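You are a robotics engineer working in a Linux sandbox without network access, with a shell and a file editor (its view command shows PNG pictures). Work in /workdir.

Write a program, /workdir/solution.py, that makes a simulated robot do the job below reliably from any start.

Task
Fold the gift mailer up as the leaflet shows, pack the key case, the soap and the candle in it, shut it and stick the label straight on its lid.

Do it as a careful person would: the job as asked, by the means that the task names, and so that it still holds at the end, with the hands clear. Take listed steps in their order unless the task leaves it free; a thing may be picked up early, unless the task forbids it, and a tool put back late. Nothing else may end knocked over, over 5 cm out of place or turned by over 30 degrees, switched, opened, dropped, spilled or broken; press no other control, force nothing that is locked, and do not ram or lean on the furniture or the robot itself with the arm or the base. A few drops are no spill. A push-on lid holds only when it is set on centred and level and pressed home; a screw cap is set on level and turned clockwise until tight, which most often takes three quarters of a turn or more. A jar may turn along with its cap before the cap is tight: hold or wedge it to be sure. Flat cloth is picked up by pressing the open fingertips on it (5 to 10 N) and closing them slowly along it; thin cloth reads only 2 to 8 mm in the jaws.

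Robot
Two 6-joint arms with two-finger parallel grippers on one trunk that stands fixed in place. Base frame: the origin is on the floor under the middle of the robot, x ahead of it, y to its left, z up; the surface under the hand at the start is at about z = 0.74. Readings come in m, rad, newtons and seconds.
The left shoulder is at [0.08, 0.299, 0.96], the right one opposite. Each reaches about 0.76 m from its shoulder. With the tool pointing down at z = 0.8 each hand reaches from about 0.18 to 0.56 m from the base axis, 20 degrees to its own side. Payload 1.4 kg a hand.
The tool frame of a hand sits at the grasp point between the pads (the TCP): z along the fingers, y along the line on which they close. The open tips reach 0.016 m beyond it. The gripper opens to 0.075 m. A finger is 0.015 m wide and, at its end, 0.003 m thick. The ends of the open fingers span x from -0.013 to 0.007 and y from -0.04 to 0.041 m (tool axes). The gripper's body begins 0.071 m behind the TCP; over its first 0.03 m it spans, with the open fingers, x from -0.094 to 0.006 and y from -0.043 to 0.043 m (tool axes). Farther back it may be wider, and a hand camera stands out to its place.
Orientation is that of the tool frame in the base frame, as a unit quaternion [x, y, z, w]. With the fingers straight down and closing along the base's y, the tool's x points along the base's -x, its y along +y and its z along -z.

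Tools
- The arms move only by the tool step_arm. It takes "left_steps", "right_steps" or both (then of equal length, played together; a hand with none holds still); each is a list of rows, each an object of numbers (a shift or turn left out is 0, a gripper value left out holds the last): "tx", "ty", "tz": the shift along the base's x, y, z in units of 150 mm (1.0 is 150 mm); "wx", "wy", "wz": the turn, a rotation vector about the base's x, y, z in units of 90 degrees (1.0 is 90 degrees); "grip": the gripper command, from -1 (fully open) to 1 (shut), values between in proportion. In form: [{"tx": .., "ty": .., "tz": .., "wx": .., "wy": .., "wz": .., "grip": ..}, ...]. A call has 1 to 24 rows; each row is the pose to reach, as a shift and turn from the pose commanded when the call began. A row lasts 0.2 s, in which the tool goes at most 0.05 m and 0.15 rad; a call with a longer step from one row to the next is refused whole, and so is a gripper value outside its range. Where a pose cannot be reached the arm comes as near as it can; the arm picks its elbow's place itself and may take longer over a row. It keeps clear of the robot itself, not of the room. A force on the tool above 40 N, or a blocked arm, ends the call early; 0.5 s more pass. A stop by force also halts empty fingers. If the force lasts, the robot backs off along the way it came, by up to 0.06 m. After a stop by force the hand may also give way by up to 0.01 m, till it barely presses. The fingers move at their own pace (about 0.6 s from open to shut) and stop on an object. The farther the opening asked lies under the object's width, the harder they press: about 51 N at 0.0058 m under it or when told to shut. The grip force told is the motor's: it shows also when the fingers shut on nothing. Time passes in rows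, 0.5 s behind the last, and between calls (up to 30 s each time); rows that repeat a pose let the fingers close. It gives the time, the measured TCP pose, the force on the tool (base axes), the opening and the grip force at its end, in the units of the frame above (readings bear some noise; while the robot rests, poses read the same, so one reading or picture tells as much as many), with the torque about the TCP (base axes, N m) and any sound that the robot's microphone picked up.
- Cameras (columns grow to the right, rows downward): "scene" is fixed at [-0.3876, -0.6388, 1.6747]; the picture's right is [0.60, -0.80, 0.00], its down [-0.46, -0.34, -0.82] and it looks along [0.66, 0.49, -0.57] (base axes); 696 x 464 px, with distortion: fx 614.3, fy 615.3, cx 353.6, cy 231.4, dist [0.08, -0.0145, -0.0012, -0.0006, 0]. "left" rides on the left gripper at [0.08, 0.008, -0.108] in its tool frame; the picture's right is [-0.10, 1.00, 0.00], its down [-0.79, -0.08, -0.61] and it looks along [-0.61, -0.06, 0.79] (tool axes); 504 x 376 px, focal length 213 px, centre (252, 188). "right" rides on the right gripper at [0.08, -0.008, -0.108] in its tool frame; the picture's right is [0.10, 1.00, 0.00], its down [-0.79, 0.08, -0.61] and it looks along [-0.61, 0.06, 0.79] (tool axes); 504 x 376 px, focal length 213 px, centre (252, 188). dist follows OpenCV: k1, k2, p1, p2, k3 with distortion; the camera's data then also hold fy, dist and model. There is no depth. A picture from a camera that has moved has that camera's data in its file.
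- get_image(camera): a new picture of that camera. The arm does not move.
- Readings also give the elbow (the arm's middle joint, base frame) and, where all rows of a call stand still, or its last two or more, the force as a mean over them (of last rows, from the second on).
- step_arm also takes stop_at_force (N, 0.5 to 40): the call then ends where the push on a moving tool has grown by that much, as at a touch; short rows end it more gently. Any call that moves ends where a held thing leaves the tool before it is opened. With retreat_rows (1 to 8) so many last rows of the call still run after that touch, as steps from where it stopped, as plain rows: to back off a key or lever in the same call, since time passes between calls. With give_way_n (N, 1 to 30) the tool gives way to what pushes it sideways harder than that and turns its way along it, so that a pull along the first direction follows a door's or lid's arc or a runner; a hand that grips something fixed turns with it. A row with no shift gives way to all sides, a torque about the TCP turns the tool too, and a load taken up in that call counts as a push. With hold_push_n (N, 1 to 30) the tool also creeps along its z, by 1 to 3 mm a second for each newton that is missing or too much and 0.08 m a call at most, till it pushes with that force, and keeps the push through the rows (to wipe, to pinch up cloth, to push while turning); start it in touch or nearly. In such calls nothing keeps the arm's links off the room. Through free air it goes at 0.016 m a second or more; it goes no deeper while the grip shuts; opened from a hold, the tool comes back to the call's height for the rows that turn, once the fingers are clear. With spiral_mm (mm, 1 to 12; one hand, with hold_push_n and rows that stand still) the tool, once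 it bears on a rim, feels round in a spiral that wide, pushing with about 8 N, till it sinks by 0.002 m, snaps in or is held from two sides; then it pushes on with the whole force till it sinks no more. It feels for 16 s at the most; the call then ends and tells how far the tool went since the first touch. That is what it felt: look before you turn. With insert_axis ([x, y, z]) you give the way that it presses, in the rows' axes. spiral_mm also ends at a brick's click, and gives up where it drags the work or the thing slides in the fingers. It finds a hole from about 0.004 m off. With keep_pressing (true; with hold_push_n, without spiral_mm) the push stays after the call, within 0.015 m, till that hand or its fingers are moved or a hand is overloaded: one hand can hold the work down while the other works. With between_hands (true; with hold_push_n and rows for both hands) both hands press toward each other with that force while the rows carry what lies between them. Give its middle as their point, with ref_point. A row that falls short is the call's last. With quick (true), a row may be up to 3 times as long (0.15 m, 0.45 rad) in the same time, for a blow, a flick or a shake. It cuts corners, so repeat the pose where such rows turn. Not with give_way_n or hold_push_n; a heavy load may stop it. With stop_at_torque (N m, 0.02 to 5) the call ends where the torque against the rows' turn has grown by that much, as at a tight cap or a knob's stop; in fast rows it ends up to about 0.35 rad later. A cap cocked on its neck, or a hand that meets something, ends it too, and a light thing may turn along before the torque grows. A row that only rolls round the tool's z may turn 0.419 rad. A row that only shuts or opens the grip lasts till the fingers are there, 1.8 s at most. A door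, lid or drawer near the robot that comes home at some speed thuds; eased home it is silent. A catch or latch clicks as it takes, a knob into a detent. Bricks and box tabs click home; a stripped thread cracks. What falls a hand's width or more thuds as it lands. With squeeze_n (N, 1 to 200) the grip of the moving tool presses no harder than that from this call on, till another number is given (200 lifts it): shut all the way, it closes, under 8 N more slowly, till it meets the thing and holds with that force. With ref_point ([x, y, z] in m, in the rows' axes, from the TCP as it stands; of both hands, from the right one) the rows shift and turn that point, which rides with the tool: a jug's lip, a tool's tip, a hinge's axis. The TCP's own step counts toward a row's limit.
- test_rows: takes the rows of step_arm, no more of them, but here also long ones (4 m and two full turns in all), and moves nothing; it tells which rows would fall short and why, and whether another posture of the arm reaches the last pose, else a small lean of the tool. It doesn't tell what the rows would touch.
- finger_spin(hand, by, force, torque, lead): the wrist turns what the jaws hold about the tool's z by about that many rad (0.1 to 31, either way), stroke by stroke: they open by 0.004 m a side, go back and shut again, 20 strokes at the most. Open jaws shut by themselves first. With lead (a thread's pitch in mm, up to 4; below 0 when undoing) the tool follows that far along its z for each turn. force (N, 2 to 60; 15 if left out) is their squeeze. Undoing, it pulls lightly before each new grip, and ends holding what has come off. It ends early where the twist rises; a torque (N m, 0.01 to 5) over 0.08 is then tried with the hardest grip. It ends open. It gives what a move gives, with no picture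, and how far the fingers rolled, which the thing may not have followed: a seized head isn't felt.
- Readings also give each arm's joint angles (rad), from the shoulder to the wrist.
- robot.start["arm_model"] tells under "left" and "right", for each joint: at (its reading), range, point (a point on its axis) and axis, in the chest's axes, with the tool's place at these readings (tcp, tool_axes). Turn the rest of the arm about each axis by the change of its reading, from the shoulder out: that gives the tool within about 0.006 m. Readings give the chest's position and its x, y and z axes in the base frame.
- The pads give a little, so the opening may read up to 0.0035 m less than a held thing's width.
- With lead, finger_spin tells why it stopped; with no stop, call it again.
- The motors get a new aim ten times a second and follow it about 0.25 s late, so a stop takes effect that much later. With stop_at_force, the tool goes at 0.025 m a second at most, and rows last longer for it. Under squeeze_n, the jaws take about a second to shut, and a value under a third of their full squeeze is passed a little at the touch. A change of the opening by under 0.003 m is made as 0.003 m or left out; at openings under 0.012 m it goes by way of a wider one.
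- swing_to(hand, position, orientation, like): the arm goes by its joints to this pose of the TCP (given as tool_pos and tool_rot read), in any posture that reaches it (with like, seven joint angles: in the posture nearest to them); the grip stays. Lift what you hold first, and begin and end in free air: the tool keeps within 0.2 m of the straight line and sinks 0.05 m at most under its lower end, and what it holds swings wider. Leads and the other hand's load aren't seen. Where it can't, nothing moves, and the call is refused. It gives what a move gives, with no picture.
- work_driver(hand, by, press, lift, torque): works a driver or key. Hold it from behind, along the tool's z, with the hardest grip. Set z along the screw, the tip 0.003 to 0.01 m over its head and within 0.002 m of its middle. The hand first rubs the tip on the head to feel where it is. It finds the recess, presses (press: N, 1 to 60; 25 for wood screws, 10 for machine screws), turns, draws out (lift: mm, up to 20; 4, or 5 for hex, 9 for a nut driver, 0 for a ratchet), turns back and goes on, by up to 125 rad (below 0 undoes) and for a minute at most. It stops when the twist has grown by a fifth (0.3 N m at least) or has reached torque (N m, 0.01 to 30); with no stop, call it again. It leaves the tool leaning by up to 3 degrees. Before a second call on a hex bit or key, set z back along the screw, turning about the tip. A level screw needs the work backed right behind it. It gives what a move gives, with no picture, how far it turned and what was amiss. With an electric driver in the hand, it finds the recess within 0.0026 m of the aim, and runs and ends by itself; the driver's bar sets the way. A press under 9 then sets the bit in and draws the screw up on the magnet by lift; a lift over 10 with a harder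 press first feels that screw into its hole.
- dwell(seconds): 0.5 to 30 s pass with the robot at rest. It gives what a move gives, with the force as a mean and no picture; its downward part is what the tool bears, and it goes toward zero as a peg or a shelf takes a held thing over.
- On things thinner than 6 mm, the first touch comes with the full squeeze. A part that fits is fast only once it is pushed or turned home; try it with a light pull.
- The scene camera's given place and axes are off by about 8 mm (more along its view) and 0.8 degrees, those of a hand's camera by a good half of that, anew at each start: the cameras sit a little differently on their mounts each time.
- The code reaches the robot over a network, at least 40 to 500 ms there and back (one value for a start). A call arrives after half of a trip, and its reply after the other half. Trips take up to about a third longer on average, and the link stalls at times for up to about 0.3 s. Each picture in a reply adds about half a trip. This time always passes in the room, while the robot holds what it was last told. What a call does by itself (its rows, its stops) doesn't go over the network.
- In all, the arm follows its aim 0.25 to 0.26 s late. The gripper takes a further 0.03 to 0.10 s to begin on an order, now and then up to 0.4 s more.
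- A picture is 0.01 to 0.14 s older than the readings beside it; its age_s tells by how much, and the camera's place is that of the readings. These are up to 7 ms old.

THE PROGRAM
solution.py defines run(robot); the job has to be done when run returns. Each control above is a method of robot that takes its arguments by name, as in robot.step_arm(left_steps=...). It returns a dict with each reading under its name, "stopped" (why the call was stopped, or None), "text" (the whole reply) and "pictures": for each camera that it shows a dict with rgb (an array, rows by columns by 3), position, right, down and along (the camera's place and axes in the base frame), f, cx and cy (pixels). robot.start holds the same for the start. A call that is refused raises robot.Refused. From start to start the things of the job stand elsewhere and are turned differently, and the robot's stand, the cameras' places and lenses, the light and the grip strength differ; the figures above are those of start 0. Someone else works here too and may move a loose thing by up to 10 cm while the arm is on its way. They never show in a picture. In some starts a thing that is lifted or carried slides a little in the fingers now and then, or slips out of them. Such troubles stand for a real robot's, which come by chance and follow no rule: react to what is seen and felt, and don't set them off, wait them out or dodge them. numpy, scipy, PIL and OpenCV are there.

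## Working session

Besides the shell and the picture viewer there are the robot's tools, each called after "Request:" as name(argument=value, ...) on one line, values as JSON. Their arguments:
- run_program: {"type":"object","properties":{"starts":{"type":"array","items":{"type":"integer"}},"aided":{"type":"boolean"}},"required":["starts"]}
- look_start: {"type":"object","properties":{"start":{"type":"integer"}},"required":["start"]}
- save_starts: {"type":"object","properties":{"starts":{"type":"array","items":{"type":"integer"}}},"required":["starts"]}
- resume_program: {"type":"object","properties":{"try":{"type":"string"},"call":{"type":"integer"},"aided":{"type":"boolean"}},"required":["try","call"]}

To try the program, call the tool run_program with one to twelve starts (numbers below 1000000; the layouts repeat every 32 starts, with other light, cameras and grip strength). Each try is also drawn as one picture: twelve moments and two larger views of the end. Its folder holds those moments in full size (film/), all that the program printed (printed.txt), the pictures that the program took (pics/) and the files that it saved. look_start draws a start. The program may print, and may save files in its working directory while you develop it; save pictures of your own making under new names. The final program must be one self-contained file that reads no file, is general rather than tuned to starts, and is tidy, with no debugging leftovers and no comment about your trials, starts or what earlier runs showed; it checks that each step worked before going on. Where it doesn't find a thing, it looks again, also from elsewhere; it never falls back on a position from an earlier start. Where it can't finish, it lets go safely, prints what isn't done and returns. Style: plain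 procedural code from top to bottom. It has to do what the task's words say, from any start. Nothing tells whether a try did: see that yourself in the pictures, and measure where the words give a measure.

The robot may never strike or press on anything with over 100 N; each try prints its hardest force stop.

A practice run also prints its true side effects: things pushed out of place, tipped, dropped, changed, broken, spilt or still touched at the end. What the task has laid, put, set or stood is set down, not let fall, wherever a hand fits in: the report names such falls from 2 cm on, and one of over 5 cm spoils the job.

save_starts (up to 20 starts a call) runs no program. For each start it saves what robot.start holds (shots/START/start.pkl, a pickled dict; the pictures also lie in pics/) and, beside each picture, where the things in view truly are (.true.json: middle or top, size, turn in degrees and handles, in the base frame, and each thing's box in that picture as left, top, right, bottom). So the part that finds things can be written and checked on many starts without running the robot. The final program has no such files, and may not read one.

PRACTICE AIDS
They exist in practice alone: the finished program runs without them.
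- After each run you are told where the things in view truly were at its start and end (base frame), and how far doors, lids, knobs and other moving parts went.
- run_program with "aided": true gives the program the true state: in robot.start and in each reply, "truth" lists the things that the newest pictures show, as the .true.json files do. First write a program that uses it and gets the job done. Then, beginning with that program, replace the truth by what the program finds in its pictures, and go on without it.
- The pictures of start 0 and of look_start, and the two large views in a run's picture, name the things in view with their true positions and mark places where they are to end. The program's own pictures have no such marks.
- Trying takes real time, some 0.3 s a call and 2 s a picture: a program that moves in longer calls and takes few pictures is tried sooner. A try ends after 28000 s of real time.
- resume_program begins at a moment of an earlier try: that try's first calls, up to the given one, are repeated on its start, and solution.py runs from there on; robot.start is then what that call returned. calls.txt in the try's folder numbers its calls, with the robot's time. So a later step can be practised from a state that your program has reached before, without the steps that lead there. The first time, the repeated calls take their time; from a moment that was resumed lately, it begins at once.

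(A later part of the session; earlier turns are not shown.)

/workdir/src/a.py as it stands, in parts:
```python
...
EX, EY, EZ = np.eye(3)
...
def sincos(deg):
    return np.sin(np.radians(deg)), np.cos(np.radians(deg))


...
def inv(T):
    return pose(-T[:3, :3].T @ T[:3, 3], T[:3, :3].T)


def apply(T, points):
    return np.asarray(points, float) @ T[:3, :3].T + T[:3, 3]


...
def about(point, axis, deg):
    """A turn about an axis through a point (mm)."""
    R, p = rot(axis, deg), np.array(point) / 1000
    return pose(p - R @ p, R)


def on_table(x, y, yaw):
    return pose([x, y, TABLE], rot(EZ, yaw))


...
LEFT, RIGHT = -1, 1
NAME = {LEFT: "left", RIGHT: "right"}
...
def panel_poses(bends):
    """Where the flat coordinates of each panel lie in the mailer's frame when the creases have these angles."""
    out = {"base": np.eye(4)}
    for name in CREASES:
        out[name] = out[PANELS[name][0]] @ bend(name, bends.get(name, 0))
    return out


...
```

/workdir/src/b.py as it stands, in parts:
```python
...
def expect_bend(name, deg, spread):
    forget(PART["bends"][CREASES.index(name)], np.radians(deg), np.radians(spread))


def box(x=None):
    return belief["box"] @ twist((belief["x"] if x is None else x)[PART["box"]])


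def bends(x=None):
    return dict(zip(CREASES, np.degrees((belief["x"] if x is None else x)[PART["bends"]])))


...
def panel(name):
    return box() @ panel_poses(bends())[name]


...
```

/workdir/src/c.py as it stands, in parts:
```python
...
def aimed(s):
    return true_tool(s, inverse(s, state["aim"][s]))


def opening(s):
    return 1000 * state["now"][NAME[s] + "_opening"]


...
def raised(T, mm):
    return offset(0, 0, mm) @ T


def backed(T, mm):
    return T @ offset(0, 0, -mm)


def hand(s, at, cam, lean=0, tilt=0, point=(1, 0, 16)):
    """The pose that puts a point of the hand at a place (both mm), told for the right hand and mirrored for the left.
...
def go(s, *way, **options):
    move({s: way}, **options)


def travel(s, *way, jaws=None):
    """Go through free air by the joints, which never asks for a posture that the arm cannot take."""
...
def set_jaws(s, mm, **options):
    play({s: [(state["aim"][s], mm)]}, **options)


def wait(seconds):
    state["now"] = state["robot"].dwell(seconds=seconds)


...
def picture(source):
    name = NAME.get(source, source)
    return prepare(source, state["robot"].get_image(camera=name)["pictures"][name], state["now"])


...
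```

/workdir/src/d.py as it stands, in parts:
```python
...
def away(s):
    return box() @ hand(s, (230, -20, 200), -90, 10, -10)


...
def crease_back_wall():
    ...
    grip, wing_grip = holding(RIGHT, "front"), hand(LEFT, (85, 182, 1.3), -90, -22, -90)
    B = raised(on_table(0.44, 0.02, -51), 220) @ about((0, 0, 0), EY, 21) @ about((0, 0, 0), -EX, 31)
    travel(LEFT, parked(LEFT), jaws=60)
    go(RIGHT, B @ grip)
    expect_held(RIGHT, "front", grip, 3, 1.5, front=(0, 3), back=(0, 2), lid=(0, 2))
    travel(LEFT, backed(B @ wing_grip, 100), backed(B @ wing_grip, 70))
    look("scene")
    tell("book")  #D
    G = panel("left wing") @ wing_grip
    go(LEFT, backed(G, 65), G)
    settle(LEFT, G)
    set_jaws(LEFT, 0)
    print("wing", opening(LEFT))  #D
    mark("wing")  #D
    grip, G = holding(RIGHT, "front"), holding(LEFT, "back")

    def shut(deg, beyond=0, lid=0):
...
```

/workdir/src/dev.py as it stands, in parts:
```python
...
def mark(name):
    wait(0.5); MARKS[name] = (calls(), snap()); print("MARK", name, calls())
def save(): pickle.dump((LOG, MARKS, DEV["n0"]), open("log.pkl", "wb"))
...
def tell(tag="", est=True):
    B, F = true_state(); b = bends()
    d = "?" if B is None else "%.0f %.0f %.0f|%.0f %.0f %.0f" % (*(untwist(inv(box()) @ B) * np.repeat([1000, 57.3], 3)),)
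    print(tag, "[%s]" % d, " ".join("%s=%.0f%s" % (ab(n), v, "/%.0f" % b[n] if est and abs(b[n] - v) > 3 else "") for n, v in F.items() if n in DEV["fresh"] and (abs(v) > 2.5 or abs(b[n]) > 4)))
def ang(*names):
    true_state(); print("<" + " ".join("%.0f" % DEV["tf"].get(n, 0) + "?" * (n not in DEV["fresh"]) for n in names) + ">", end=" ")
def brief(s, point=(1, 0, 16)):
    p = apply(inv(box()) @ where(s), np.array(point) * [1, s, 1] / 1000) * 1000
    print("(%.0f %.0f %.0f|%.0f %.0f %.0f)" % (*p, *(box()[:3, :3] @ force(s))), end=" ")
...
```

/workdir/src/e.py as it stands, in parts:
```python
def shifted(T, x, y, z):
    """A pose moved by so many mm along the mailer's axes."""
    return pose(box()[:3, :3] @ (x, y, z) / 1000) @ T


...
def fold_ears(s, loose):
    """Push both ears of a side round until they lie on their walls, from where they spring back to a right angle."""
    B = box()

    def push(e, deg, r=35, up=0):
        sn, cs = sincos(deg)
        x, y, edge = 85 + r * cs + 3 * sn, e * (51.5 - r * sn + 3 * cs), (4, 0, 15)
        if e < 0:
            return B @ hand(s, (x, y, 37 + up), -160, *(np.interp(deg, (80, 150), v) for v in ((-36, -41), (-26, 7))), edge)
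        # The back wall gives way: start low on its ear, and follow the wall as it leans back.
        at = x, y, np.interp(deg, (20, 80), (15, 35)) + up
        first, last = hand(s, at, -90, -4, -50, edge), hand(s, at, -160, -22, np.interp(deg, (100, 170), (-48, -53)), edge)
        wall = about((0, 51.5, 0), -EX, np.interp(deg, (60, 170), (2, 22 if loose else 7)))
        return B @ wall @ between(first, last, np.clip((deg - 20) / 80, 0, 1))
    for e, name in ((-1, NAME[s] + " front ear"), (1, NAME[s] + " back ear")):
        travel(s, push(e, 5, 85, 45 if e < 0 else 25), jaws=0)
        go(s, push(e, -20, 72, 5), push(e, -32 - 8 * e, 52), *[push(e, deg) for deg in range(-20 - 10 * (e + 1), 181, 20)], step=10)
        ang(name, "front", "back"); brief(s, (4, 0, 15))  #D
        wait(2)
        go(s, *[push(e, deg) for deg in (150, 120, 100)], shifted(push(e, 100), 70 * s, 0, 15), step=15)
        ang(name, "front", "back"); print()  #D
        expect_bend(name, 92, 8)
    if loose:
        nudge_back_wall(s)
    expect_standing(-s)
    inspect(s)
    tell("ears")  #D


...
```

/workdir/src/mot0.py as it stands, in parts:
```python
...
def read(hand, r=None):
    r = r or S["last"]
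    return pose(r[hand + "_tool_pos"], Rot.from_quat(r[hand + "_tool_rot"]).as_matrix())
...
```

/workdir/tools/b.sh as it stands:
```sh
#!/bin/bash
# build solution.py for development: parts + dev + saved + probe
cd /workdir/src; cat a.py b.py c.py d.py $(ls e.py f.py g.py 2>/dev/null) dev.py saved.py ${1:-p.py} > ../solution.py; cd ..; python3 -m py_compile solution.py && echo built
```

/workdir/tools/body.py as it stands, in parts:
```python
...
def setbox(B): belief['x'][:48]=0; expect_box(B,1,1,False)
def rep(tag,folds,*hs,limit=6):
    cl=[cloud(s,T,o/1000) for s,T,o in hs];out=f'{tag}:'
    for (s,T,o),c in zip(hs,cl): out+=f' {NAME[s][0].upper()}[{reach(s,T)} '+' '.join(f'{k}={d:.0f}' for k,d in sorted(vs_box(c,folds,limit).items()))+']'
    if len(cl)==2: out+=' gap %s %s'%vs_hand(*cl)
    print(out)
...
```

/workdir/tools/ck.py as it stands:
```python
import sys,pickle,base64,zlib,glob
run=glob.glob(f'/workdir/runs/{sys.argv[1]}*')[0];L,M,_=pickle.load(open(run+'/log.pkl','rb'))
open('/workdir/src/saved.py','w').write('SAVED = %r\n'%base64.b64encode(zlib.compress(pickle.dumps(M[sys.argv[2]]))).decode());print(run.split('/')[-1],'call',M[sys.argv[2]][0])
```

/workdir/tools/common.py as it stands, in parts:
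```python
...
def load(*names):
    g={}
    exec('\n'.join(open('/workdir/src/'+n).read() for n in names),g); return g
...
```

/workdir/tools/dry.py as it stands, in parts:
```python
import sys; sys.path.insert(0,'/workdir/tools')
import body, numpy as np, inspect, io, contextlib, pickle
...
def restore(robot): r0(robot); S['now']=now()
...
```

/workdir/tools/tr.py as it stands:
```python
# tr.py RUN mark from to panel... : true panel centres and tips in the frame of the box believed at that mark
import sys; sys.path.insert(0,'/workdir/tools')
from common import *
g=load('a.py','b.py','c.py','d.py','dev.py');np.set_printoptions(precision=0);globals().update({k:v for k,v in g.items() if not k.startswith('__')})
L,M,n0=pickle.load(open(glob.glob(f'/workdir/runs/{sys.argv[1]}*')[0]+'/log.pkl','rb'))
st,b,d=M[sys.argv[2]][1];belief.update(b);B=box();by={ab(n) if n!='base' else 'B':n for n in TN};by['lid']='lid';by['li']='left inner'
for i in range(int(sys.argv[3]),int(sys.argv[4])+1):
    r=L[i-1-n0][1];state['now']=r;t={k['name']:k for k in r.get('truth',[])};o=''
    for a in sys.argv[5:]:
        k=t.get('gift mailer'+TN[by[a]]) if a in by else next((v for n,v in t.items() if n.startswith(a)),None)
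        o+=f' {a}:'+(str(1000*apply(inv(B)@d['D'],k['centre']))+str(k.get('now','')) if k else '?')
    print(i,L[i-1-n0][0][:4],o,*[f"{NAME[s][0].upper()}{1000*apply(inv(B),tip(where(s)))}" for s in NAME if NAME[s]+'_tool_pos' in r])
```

```bash
cd /workdir && cat > src/f.py <<'E'


# ---------------------------------------------------------------- shutting

def standing_lid():
    """The mailer's frame, tipped with the lid so that the lid stands upright in it."""
    return panel("lid") @ inv(panel_poses({"back": 90})["lid"])


def wing_jaws(s, L, x, y, gap):
    """The hand beside the lid, with the tip of its front finger at x, y."""
    return L @ hand(s, (x, y, 120), 180, -55, 0, (1, -gap / 2 - 1, 16)), gap


def fold_wing(s):
    """Push a wing forward and round with the front finger, then pinch it flat on the lid."""
    L = standing_lid()

    def push(deg, r=42):
        sn, cs = sincos(deg)
        return wing_jaws(s, L, 77.5 + r * cs + 4 * sn, 51.5 - r * sn + 4 * cs, 58)
    travel(s, wing_jaws(s, L, 175, 68, 58)[0], jaws=58)
    go(s, wing_jaws(s, L, 120, 68, 58))
    go(s, *map(push, range(0, 61, 20)), step=8)
    ang(NAME[s] + " wing", "lid", "back")  #D
    go(s, *map(push, range(80, 131, 25)), step=8)
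    ang(NAME[s] + " wing", "lid", "back")  #D
    go(s, wing_jaws(s, L, 48, 43, 10), step=4)
    go(s, wing_jaws(s, L, 48, 48, 0), squeeze_n=25)
    ang(NAME[s] + " wing", "lid", "back"); print(opening(s))  #D


def leave_wing(s):
    L = standing_lid()
    go(s, wing_jaws(s, L, 48, 20, 45), wing_jaws(s, L, 90, 5, 60), wing_jaws(s, L, 150, 20, 60), step=12, squeeze_n=200)
    expect_bend(NAME[s] + " wing", 100, 5)


def lid_point(lid, tuck, name, flat_y):
    """A place (mm) on the outside of the lid or its flap, half way along them, when they are bent so."""
    return 1000 * apply(panel_poses({"back": bends()["back"], "lid": lid, "tuck": tuck})[name], (0, flat_y / 1000, -0.001))


def shut_lid(s):
    """Bend the flap over with the front finger, take lid and flap between the fingertips and steer the flap in."""
    B = box()

    def over(tuck):
        return B @ hand(s, lid_point(0, tuck, "tuck", 265) + (10, 0, 2), 0, 30, 0, (1, 30, 16)), 58

    def vee(lid, tuck=116):
        front = lid_point(lid, tuck, "tuck", 265)
        back = lid_point(lid, tuck, "lid", min(175, 197 - 0.75 * lid))
        gap, (_, dy, dz) = np.linalg.norm(back - front), back - front
        return B @ about(front, EX, np.degrees(np.arctan2(dz, dy))) @ hand(s, front + (10, 0, 0), 0, 30, 0, (1, gap / 2, 16)), gap

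    def press(lid):
        return B @ hand(s, lid_point(lid, 0, "lid", 175) + (10, 0, 2), 0, 30, 0, (1, -38, 16)), 75
    def sw(): ang("back", "lid", "tuck", "left wing", "right wing"); brief(s); print()  #D
    travel(s, shifted(over(-20)[0], 130 * s, 0, 0), jaws=58)
    go(s, over(-20))
    go(s, *map(over, range(0, 106, 15)), vee(0), step=8)
    sw()  #D
    leave_wing(-s)
    stop = B @ hand(-s, (15, 56, 25), 20, 48, 0)
    travel(-s, shifted(stop, -130 * s, 25, 70), jaws=0)
    go(-s, shifted(stop, 0, 20, 0), stop)
    sw(); mark("vee")  #D
    for lid in (15, 30, 40, 48, 55, 62):
        go(s, vee(lid), step=6, turn=4)
        sw()  #D
        if lid in (40, 55): picture("scene")  #D
    for lid in (62, 72, 82, 92, 97):
        go(s, press(lid), step=5, turn=4)
        sw()  #D
    wait(5)
    go(s, raised(aimed(s), 60))
    sw()  #D
    go(-s, shifted(stop, 0, 20, 0), shifted(stop, -130 * s, 25, 70))
E
cat > src/p.py <<'E'
def run(robot):
  try:
    restore(robot)
    fold_wing(RIGHT); mark("wing1")
    set_jaws(LEFT, 30); go(LEFT, backed(aimed(LEFT), 90))
    fold_wing(LEFT); wait(8); picture("scene"); leave_wing(LEFT); mark("wing2")
    shut_lid(LEFT); wait(5); tell("shut"); travel(LEFT, away(LEFT)); picture("scene"); picture(LEFT); mark("shut"); tell("shut")
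  finally: save()
E
python3 tools/ck.py 048 rolled2; tools/b.sh; python3 tools/dry.py
cat > tmp/t.py <<'E'
import sys; sys.path.insert(0,'/workdir/tools')
from body import *
exec(open('/workdir/src/f.py').read())
B=on_table(0.38,0.04,-87);setbox(B)
F0={'front':87,'back':90,'lid':0}
for w in NAME.values(): F0.update({w+' outer':90,w+' top':90,w+' inner':90,w+' front ear':90,w+' back ear':90})
for k,v in F0.items(): expect_bend(k,v,1)
for deg in (0,45,90,130):
    sn,cs=sincos(deg);r=42
    T,o=wing_jaws(RIGHT,B,77.5+r*cs+4*sn,51.5-r*sn+4*cs,58);rep(f'w{deg}',dict(F0,**{'right wing':deg}),(RIGHT,T,o),(LEFT,B@hand(LEFT,(50,-51.5,49),0,42,0),2.6),limit=7)
P=(RIGHT,wing_jaws(RIGHT,B,48,45,6)[0],6);s=LEFT
for t in (0,45,90,105):
    T=B@hand(s,lid_point(0,t,"tuck",265)+(10,0,2),0,30,0,(1,30,16));rep(f't{t}',dict(F0,**{'right wing':172,'left wing':100,'tuck':t}),P,(s,T,58),limit=7)
stop=(RIGHT,B@hand(RIGHT,(15,56,25),20,48,0),0)
for lid in (0,15,30,48,62):
    front=lid_point(lid,116,"tuck",265);back=lid_point(lid,116,"lid",min(175,197-0.75*lid));gap,(_,dy,dz)=np.linalg.norm(back-front),back-front
    T=B@about(front,EX,np.degrees(np.arctan2(dz,dy)))@hand(s,front+(10,0,0),0,30,0,(1,gap/2,16));rep(f'v{lid} {gap:.0f} {np.degrees(np.arctan2(dz,dy)):.0f}',dict(F0,**{'right wing':100,'left wing':100,'tuck':116,'lid':lid}),stop,(s,T,gap),limit=7)
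E
python3 tmp/t.py
```

```text
048_start9 call 197
built
line 1022 1 slack 0.07 row 2/2 J6:0.07     | go(s, wing_jaws(s, L, 48, 43, 10), step=4)
line 1023 1 slack 0.07 row 1/1 J6:0.07     | go(s, wing_jaws(s, L, 48, 48, 0), squeeze_n=25)
line 1056 -1 slack 0.02 row 21/21 J4:0.02     | go(s, *map(over, range(0, 106, 15)), vee(0), step=8)
line 1029 1 slack 0.06 row 1/11 J6:0.06     | go(s, wing_jaws(s, L, 48, 20, 45), wing_jaws(s, L, 90, 5, 60), wing_jaws(s, L, 150, 20, 60
line 1061 hands (0, 'tip+/f-')    | go(-s, shifted(stop, 0, 20, 0), stop)
line 1064 hands (0, 'tip+/f-')    | go(s, vee(lid), step=6, turn=4)
line 1064 hands (7, 'tip+/f+')    | go(s, vee(lid), step=6, turn=4)
line 1064 hands (13, 'f+/rail')    | go(s, vee(lid), step=6, turn=4)
line 1064 hands (13, 'f+/rail')    | go(s, vee(lid), step=6, turn=4)
line 1064 hands (11, 'f+/rail')    | go(s, vee(lid), step=6, turn=4)
line 1064 hands (8, 'f+/rail')    | go(s, vee(lid), step=6, turn=4)
line 1068 hands (10, 'f+/rail')    | go(s, press(lid), step=5, turn=4)
line 1068 hands (14, 'f+/rail')    | go(s, press(lid), step=5, turn=4)
line 1068 hands (13, 'f+/rail')    | go(s, press(lid), step=5, turn=4)
line 1068 hands (10, 'f+/rail')    | go(s, press(lid), step=5, turn=4)
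line 1068 hands (8, 'f+/rail')    | go(s, press(lid), step=5, turn=4)
line 1071 hands (14, 'f+/rail')    | go(s, raised(aimed(s), 60))
dry done
w0: R[ f-/right wing=0 tip-/right wing=0] L[ f+/front=3 f+/left front ear=7 f+/left inner=3 f+/left top=3 f-/front=0 f-/left front ear=7 f-/left inner=5 f-/left top=5 tip+/front=2 tip-/front=0] gap 999 
w45: R[ f-/right wing=5 tip-/right wing=0] L[ f+/front=3 f+/left front ear=7 f+/left inner=3 f+/left top=3 f-/front=0 f-/left front ear=7 f-/left inner=5 f-/left top=5 tip+/front=2 tip-/front=0] gap 999 
w90: R[ tip-/right wing=0] L[ f+/front=3 f+/left front ear=7 f+/left inner=3 f+/left top=3 f-/front=0 f-/left front ear=7 f-/left inner=5 f-/left top=5 tip+/front=2 tip-/front=0] gap 999 
w130: R[J6:0.08  tip-/right wing=0] L[ f+/front=3 f+/left front ear=7 f+/left inner=3 f+/left top=3 f-/front=0 f-/left front ear=7 f-/left inner=5 f-/left top=5 tip+/front=2 tip-/front=0] gap 999 
t0: R[J6:0.07  f+/lid=0 f+/right wing=0 f-/lid=4 f-/right wing=1 tip+/lid=0 tip+/right wing=0 tip-/lid=4 tip-/right wing=0] L[ f-/tuck=0 tip-/tuck=0] gap 64 camera/f-
t45: R[J6:0.07  f+/lid=0 f+/right wing=0 f-/lid=4 f-/right wing=1 tip+/lid=0 tip+/right wing=0 tip-/lid=4 tip-/right wing=0] L[ f-/tuck=6 tip-/tuck=0] gap 58 camera/f-
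t90: R[J6:0.07  f+/lid=0 f+/right wing=0 f-/lid=4 f-/right wing=1 tip+/lid=0 tip+/right wing=0 tip-/lid=4 tip-/right wing=0] L[ tip-/tuck=1] gap 46 camera/f+
t105: R[J6:0.07  f+/lid=0 f+/right wing=0 f-/lid=4 f-/right wing=1 tip+/lid=0 tip+/right wing=0 tip-/lid=4 tip-/right wing=0] L[ tip-/tuck=0] gap 47 camera/f+
v0 52 -32: R[ f+/back=0 f+/lid=0 f+/right wing=4 f-/back=2 f-/lid=0 motor/lid=0 motor/right wing=0 rail/back=0 rail/lid=0 rail/right back ear=3 rail/right inner=2 rail/right outer=2 rail/right top=0 rail/right wing=0 rail/tuck=0 tip+/back=0 tip-/back=2] L[J4:-0.10  f+/lid=5 f-/tuck=5 tip+/lid=0 tip-/tuck=0] gap 1 rail/f+
v15 52 -17: R[ f+/back=0 f+/lid=0 f+/right wing=4 f-/back=2 f-/lid=3 rail/back=0 rail/lid=0 rail/right back ear=3 rail/right inner=2 rail/right outer=2 rail/right top=0 rail/right wing=0 rail/tuck=0 tip+/back=0 tip-/back=2] L[ f+/lid=5 f-/tuck=5 tip+/lid=0 tip-/tuck=0] gap 0 f+/tip+
v30 52 -2: R[ f+/back=0 f+/lid=0 f+/right wing=5 f-/back=2 f-/lid=3 rail/back=0 rail/lid=0 rail/right back ear=3 rail/right inner=2 rail/right outer=2 rail/right top=0 rail/right wing=0 tip+/back=0 tip-/back=2] L[ f+/lid=5 f-/tuck=5 tip+/lid=0 tip-/tuck=0] gap 12 rail/f+
v48 60 5: R[ f+/back=0 f+/lid=0 f+/right wing=6 f-/back=2 f-/lid=4 rail/back=0 rail/lid=0 rail/right back ear=3 rail/right inner=2 rail/right outer=2 rail/right top=0 rail/right wing=0 tip+/back=0 tip-/back=2] L[ f+/lid=6 f-/tuck=4 tip+/lid=0 tip-/tuck=0] gap 12 rail/f+
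v62 68 12: R[ f+/back=0 f+/lid=0 f+/right wing=6 f-/back=2 f-/lid=4 rail/back=0 rail/lid=0 rail/right back ear=3 rail/right inner=2 rail/right outer=2 rail/right top=0 rail/right wing=0 tip+/back=0 tip-/back=2] L[ f-/tuck=3 tip+/lid=0 tip-/tuck=0] gap 8 rail/f+
```

```bash
cd /workdir && python3 - <<'E'
s=open('src/f.py').read()
a=s.index("def lid_point(")
s=s[:a]+'''def lid_point(lid, tuck, name, flat_y):
    """A place (mm) on the outside of the lid or its flap, half way along them, when they are bent so."""
    return 1000 * apply(panel_poses({"back": bends()["back"], "lid": lid, "tuck": tuck})[name], (0, flat_y / 1000, -0.001))


def shut_lid(s):
    """Bend the flap over with the front finger, take lid and flap between the fingertips and steer the flap in."""
    B = box()

    def vee(lid, tuck=116):
        front, pitch = lid_point(lid, tuck, "tuck", 265), max(0, 0.6 * (lid - 30))
        gap = 44 / sincos(lid - pitch)[1] if lid else 58
        return B @ about(front, EX, pitch) @ hand(s, front + (5, 0, 2), 0, 30, 0, (1, gap / 2, 16)), gap

    def press(lid):
        return B @ hand(s, lid_point(lid, 0, "lid", 175) + (5, 0, 2), 0, 30, 0, (1, -38, 16)), 75
    def sw(): ang("back", "lid", "tuck", "left wing", "right wing"); brief(s); print()  #D
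    travel(s, shifted(vee(0, -20)[0], 130 * s, 0, 0), jaws=58)
    go(s, vee(0, -20))
    go(s, *[vee(0, tuck) for tuck in (0, 20, 40, 60, 80, 100, 116)], step=8)
    sw()  #D
    leave_wing(-s)
    stop = B @ hand(-s, (35, 53, 25), -90, -8, -50, (6, 0, 16))
    travel(-s, shifted(stop, -110 * s, 25, 50), jaws=0)
    go(-s, shifted(stop, 0, 20, 0), stop)
    sw(); mark("vee")  #D
    for lid in (15, 30, 40, 48, 55, 62):
        go(s, vee(lid), step=6, turn=4)
        sw()  #D
        if lid in (40, 55): picture("scene")  #D
    for lid in (62, 72, 82, 92, 97):
        go(s, press(lid), step=5, turn=4)
        sw()  #D
    wait(5)
    go(s, raised(aimed(s), 60))
    sw()  #D
    go(-s, shifted(stop, 0, 20, 0), shifted(stop, -110 * s, 25, 50))
'''
open('src/f.py','w').write(s)
E
sed -i 's/^    fold_wing(RIGHT); mark("wing1")/    slide(LEFT, on_table(0.38, 0, -90)); fold_wing(RIGHT); mark("wing1")/' src/p.py; tools/b.sh; python3 tools/dry.py
python3 - <<'E'
import sys; sys.path.insert(0,'/workdir/tools')
from body import *
B=on_table(0.38,0.0,-90);setbox(B)
F0={'front':87,'back':90,'lid':0,'tuck':116}
for w in NAME.values(): F0.update({w+' outer':90,w+' top':90,w+' inner':90,w+' front ear':90,w+' back ear':90,w+' wing':100})
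for lid in (0,40): rep('stop',dict(F0,lid=lid),(RIGHT,B@hand(RIGHT,(35,53,25),-90,-8,-50,(6,0,16)),0),limit=10)
E
```

```text
built
line 1029 1 slack 0.08 row 1/11 J6:0.08     | go(s, wing_jaws(s, L, 48, 20, 45), wing_jaws(s, L, 90, 5, 60), wing_jaws(s, L, 150, 20, 60
dry done
stop: R[ f+/back=1 f+/lid=7 f-/back=1 f-/right back ear=8 f-/right outer=8 tip+/back=0 tip-/back=0]
stop: R[ f+/back=1 f+/lid=8 f-/back=1 f-/right back ear=8 f-/right outer=8 tip+/back=0 tip-/back=0]
```

Request:
resume_program(try="048_start9", call=197, aided=true)

```text
start 9: the program crashed; ended at 438 s after 42 calls; force stops 1, the hardest at 46 N; side effects: gift box front is still touched; gift box lid is still touched; gift box flap is still touched; picture: runs/049_start9/film.png
truly, at the start (base frame, m): gift mailer middle [0.353, 0.012, 0.741], turned -91.0 degrees; key case middle [0.653, 0.314, 0.748], turned 112.0 degrees; gift mailer inside top [0.357, 0.012, 0.743], turned -91.0 degrees; soap middle [0.425, 0.365, 0.748], turned 13.0 degrees; candle middle [0.485, 0.252, 0.749], turned -59.0 degrees; label middle [0.29, -0.354, 0.815], turned -105.0 degrees; label feeder middle [0.327, -0.364, 0.777], turned -105.0 degrees; gift mailer left inner wall middle [0.359, 0.21, 0.741], turned to -0.0 degrees (shut 90.0, open 0.0); gift mailer left wall top middle [0.358, 0.173, 0.741], turned to -0.0 degrees (shut 90.0, open 0.0); gift mailer left outer wall middle [0.357, 0.135, 0.741], turned to -0.0 degrees (shut 90.0, open 0.0); gift mailer left front ear middle [0.272, 0.122, 0.741], turned to -0.0 degrees (shut 90.0, open 0.0); gift mailer left back ear middle [0.441, 0.118, 0.741], turned to 0.0 degrees (shut 90.0, open 0.0); gift mailer front wall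 middle [0.268, 0.014, 0.741], turned to 0.0 degrees (shut 90.0, open 0.0); gift mailer left lid wing middle [0.526, 0.11, 0.741], turned to 0.0 degrees (shut 90.0, open 0.0); gift mailer back wall middle [0.44, 0.01, 0.741], turned to -0.0 degrees (shut 90.0, open 0.0); gift mailer right inner wall middle [0.348, -0.186, 0.741], turned to -0.0 degrees (shut 90.0, open 0.0)
truly, at the end (base frame, m): gift mailer middle [0.353, 0.005, 0.786], turned -127.0 degrees; key case middle [0.653, 0.314, 0.748], turned 112.0 degrees; gift mailer inside top [0.355, 0.003, 0.783], turned -127.0 degrees; soap middle [0.425, 0.365, 0.748], turned 13.0 degrees; candle middle [0.485, 0.252, 0.749], turned -59.0 degrees; label middle [0.29, -0.354, 0.815], turned -105.0 degrees; gift mailer front wall middle [0.357, 0.001, 0.847], turned to 91.1 degrees (shut 90.0, open 0.0); gift mailer tuck flap middle [0.372, -0.01, 0.888], turned to 5.4 degrees (shut 90.0, open 0.0); gift mailer back wall middle [0.397, -0.029, 0.757], turned to 89.0 degrees (shut 90.0, open 0.0); gift mailer lid middle [0.403, -0.033, 0.817], turned to 89.3 degrees (shut 90.0, open 0.0); gift mailer left front ear middle [0.416, 0.064, 0.826], turned to 89.5 degrees (shut 90.0, open 0.0); gift mailer left wall top middle [0.452, 0.037, 0.819], turned to 95.1 degrees (shut 90.0, open 0.0); gift mailer right lid wing middle [0.343, -0.077, 0.805], turned to 103.2 degrees (shut 90.0, open 0.0); gift mailer right inner wall middle [0.328, -0.079, 0.803], turned to 86.4 degrees (shut 90.0, open 0.0); gift mailer left lid wing middle [0.471, 0.041, 0.822], turned to -24.4 degrees (shut 90.0, open 0.0); gift mailer left outer wall middle [0.43, 0.057, 0.803], turned to 89.6 degrees (shut 90.0, open 0.0)
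truly, parts that move: gift mailer left inner wall turns from 90 (shut) to 0 (open) degrees: -0 at the start, -0 to 95.6 on the way, 84.3 at the end; gift mailer left wall top turns from 90 (shut) to 0 (open) degrees: -0 at the start, -0 to 95.1 on the way, 95.1 at the end; gift mailer left outer wall turns from 90 (shut) to 0 (open) degrees: -0 at the start, -0 to 90.4 on the way, 89.6 at the end; gift mailer left front ear turns from 90 (shut) to 0 (open) degrees: -0 at the start, -0 to 90.1 on the way, 89.5 at the end; gift mailer left back ear turns from 90 (shut) to 0 (open) degrees: 0 at the start, 0 to 90 on the way, 89.5 at the end; gift mailer front wall turns from 90 (shut) to 0 (open) degrees: 0 at the start, 0 to 91.1 on the way, 91.1 at the end; gift mailer left lid wing turns from 90 (shut) to 0 (open) degrees: 0 at the start, -24.7 to 1.4 on the way, -24.4 at the end; gift mailer back wall turns from 90 (shut) to 0 (open) degrees: -0 at the start, -0 to 90.6 on the way, 89 at the end
slid [-0 -3 2|2 -0 0] lfe=89/85 li=95/91 lo=90/86 lt=84/78 ri=85/90 rt=94/90 fr=89 ba=89 li=-1
<36 -1? 89?> <124 -2 89?> <172 -2 89?> 5.8999999999999995
MARK wing1 208
<-0 -1 90?> <1 -1 90?> <1 -2 90?> 33.7
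MARK wing2 220
<90 -2 -7 1 172> (-12 44 159|6 0 11) 
<90 -4 -3 1 104> (-8 47 159|4 -0 11) 
MARK vee 227
<90 -2 0 1 103> (-6 45 156|9 -2 23) 
<90 16 18 1 103> (-2 45 143|7 -2 23) 
<90 68 1 1? 103> (4 21 125|3 -0 13) 
<90 82 -2 1? 103> (3 7 112|4 0 15) 
<90 81 1 1? 103> (4 2 108|8 4 24) 
<90 79 2 1? 103> (9 1 104|11 10 31) 
<90 90 -0 1? 103> (7 -16 108|-0 -2 5) 
<89 90 5 -25 103> (10 -13 105|2 -2 13) 
<89 90 5 -25 103> (8 -15 99|5 1 24) 
STOP 239 stopped in row 2 (left hand): the force on the tool passed i
Traceback (most recent call last):
  File "solution.py", line 1137, in run
    shut_lid(LEFT); wait(5); tell("shut"); travel(LEFT, away(LEFT)); picture("scene"); picture(LEFT); mark("shut"); tell("shut")
    ~~~~~~~~^^^^^^
  File "solution.py", line 1064, in shut_lid
    go(s, press(lid), step=5, turn=4)
    ~~^^^^^^^^^^^^^^^^^^^^^^^^^^^^^^^
  File "solution.py", line 613, in go
    move({s: way}, **options)
    ~~~~^^^^^^^^^^^^^^^^^^^^^
  File "solution.py", line 609, in move
    play(paths, **options)
    ~~~~^^^^^^^^^^^^^^^^^^
  File "solution.py", line 589, in play
    raise Trouble(reply["stopped"])
<run_path>.Trouble: stopped in row 2 (left hand): the force on the tool passed its limit at 46 N (the readings are from after the stop); the commanded pose is now the measured one
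```

```bash
cd /workdir && python3 tools/tr.py 049 wing1 208 227 lw rw lid B 2>&1 | cut -c1-170; python3 - <<'E'
import pickle
L,M,n0=pickle.load(open('/workdir/runs/049_start9/log.pkl','rb'))
for i in range(209,221):
    r=L[i-1-n0][1];print(i,L[i-1-n0][0][:5],r.get('left_opening'),r.get('left_grip_force'),r.get('left_wrist_force'),r.get('left_joint angles'))
E
python3 tools/pics.py 049 2 1.3 - 2 3
```

```text
208 dwel  lw:? rw:[ 50.  43. 123.]172.0 lid:[ -2.  46. 124.]-1.6 B:[-2. -3.  3.] L[-50. -53.  50.] R[ 49.  49. 120.]
209 step  lw:? rw:[ 47.  42. 123.]172.0 lid:[ -5.  48. 123.]-1.6 B:[-7. -3.  4.] L[-51. -53.  50.] R[ 47.  48. 120.]
210 step  lw:? rw:[ 47.  42. 123.]172.0 lid:[ -5.  48. 123.]-1.6 B:[-7. -3.  4.] L[-111.  -57.  116.] R[ 47.  48. 120.]
211 step  lw:[-107.   62.  120.]0.4 rw:[ 46.  43. 123.]172.0 lid:[ -5.  52. 122.]-1.2 B:[-8.  0.  3.] L[-175.   98.  119.] R[ 47.  49. 120.]
212 step  lw:[-107.   62.  120.]-0.3 rw:[ 46.  43. 123.]172.0 lid:[ -5.  52. 122.]-1.1 B:[-8.  0.  3.] L[-119.   96.  118.] R[ 47.  49. 120.]
213 step  lw:[-107.   62.  120.]-0.3 rw:[ 46.  43. 123.]172.0 lid:[ -5.  52. 122.]-1.1 B:[-8.  0.  3.] L[-103.   46.  119.] R[ 47.  49. 120.]
214 step  lw:[-107.   60.  120.]1.4 rw:[ 46.  43. 123.]172.0 lid:[ -5.  51. 122.]-1.0 B:[-8. -1.  3.] L[-52.  44. 120.] R[ 47.  49. 119.]
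215 step  lw:[-106.   59.  120.]0.2 rw:[ 48.  43. 123.]172.0 lid:[ -4.  51. 122.]-2.5 B:[-7. -6.  5.] L[-49.  48. 120.] R[ 48.  49. 119.]
216 step  lw:[-105.   59.  119.]1.0 rw:[ 48.  43. 122.]172.0 lid:[ -3.  52. 122.]-2.5 B:[-6. -6.  5.] L[-49.  48. 120.] R[ 48.  49. 119.]
217 dwel  lw:[-105.   59.  119.]1.1 rw:[ 48.  43. 122.]172.0 lid:[ -3.  51. 122.]-2.5 B:[-7. -6.  4.] L[-49.  48. 119.] R[ 48.  49. 119.]
218 get_  lw:[-105.   59.  119.]1.1 rw:[ 48.  43. 122.]172.0 lid:[ -3.  51. 122.]-2.5 B:[-7. -6.  4.]
219 step  lw:[-107.   56.  120.]1.3 rw:[ 47.  42. 122.]172.0 lid:[ -5.  49. 122.]-2.5 B:[-7. -5.  3.] L[-149.   50.  120.] R[ 47.  48. 119.]
220 dwel  lw:[-107.   56.  120.]1.3 rw:[ 47.  42. 122.]172.0 lid:[ -5.  49. 122.]-2.5 B:[-7. -5.  3.] L[-149.   51.  120.] R[ 47.  48. 119.]
221 step  lw:[-107.   55.  120.]1.2 rw:[ 46.  42. 122.]172.0 lid:[ -5.  49. 122.]-2.3 B:[-7. -5.  3.] L[-135.   89.  213.] R[ 47.  48. 119.]
222 step  lw:[-106.   60.  139.]1.2 rw:[ 47.  42. 123.]172.0 lid:[ -4.  51. 129.]-3.2 B:[-22.  -2.  11.] L[ -9.  87. 210.] R[ 47.  48. 120.]
223 step  lw:[-105.   60.  120.]1.2 rw:[ 49.  42. 120.]172.0 lid:[ -3.  51. 120.]-2.5 B:[-8. -3.  2.] L[-12.  44. 159.] R[ 49.  48. 117.]
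224 step  lw:[-101.   62.  120.]1.2 rw:[ 69.  21. 122.]103.5 lid:[ -0.  53. 120.]-3.6 B:[-5. -4.  2.] L[ -9.  47. 159.] R[150.  51. 120.]
225 step  lw:[-101.   62.  120.]1.2 rw:[ 69.  21. 122.]103.5 lid:[  1.  53. 120.]-3.7 B:[-5. -4.  2.] L[ -8.  47. 159.] R[144.  83.  75.]
226 step  lw:[-101.   62.  120.]1.2 rw:[ 69.  21. 122.]103.5 lid:[  1.  53. 120.]-3.7 B:[-5. -4.  3.] L[ -8.  47. 159.] R[32. 57. 24.]
227 dwel  lw:[-101.   62.  120.]1.2 rw:[ 69.  21. 122.]103.5 lid:[  1.  53. 120.]-3.7 B:[-5. -4.  3.] L[ -8.  47. 159.] R[32. 57. 24.]
209 step_ 0.0294 0.2 [0.1, -0.1, 1.2] [0.557, 0.325, 0.0, 2.346, 0.002, 0.997, -0.885]
210 step_ 0.0294 0.0 [1.0, -0.2, -1.9] [0.377, 0.051, 0.0, 2.328, 0.419, 0.925, -1.103]
211 step_ 0.0574 0.1 [-4.3, -1.8, 1.6] [-0.11, 0.869, 0.0, 1.489, 0.998, 0.646, 1.349]
212 step_ 0.0574 0.0 [1.0, 0.7, 0.1] [0.023, 0.806, 0.0, 1.609, 0.756, 0.632, 1.585]
213 step_ 0.0574 0.0 [2.3, 1.4, -1.1] [0.068, 0.644, 0.0, 1.913, 0.55, 0.632, 1.663]
214 step_ 0.0574 0.0 [-2.7, 1.4, 0.3] [0.204, 0.621, 0.0, 1.963, 0.325, 0.646, 1.897]
215 step_ 0.0337 57.7 [-2.5, 2.8, -0.4] [0.209, 0.634, 0.0, 1.944, 0.323, 0.649, 1.897]
216 step_ 0.0337 24.5 [0.5, 2.9, 0.4] [0.211, 0.63, 0.0, 1.95, 0.312, 0.653, 1.909]
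217 dwell 0.0337 24.2 [1.5, 3.2, -0.2] [0.211, 0.63, 0.0, 1.95, 0.312, 0.654, 1.909]
218 get_i None None None None
219 step_ 0.0604 0.1 [-2.3, -1.0, 0.1] [-0.058, 0.691, 0.0, 1.827, 0.759, 0.63, 1.449]
220 dwell 0.0604 0.0 [-1.2, -0.6, 0.6] [-0.058, 0.693, 0.0, 1.826, 0.757, 0.63, 1.449]
5 pictures
```

View /workdir/tmp/m.png

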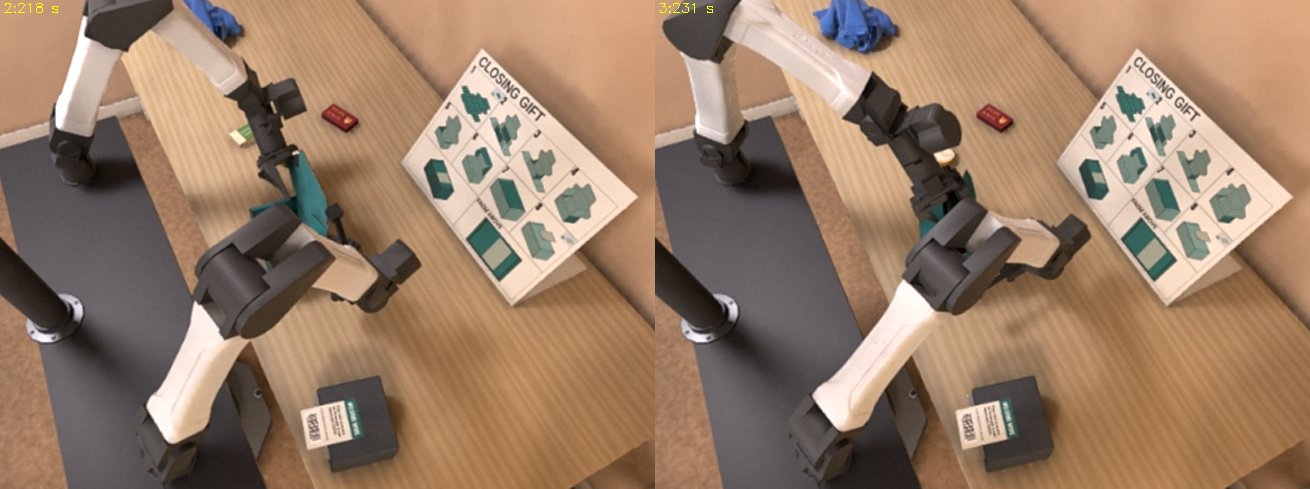

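```bash
cd /workdir && ls && wc -l src/*.py
```

```text
__pycache__
pics
runs
shots
solution.py
src
start0
tmp
tools
   221 src/a.py
   280 src/b.py
    27 src/box.py
   181 src/c.py
   172 src/calib.py
   170 src/d.py
    60 src/dev.py
   142 src/e.py
    75 src/f.py
    68 src/kin.py
   122 src/mot.py
   102 src/mot0.py
     8 src/p.py
    32 src/p1.py
    20 src/p2.py
    15 src/p3.py
     1 src/saved.py
    86 src/vis0.py
  1782 total
```

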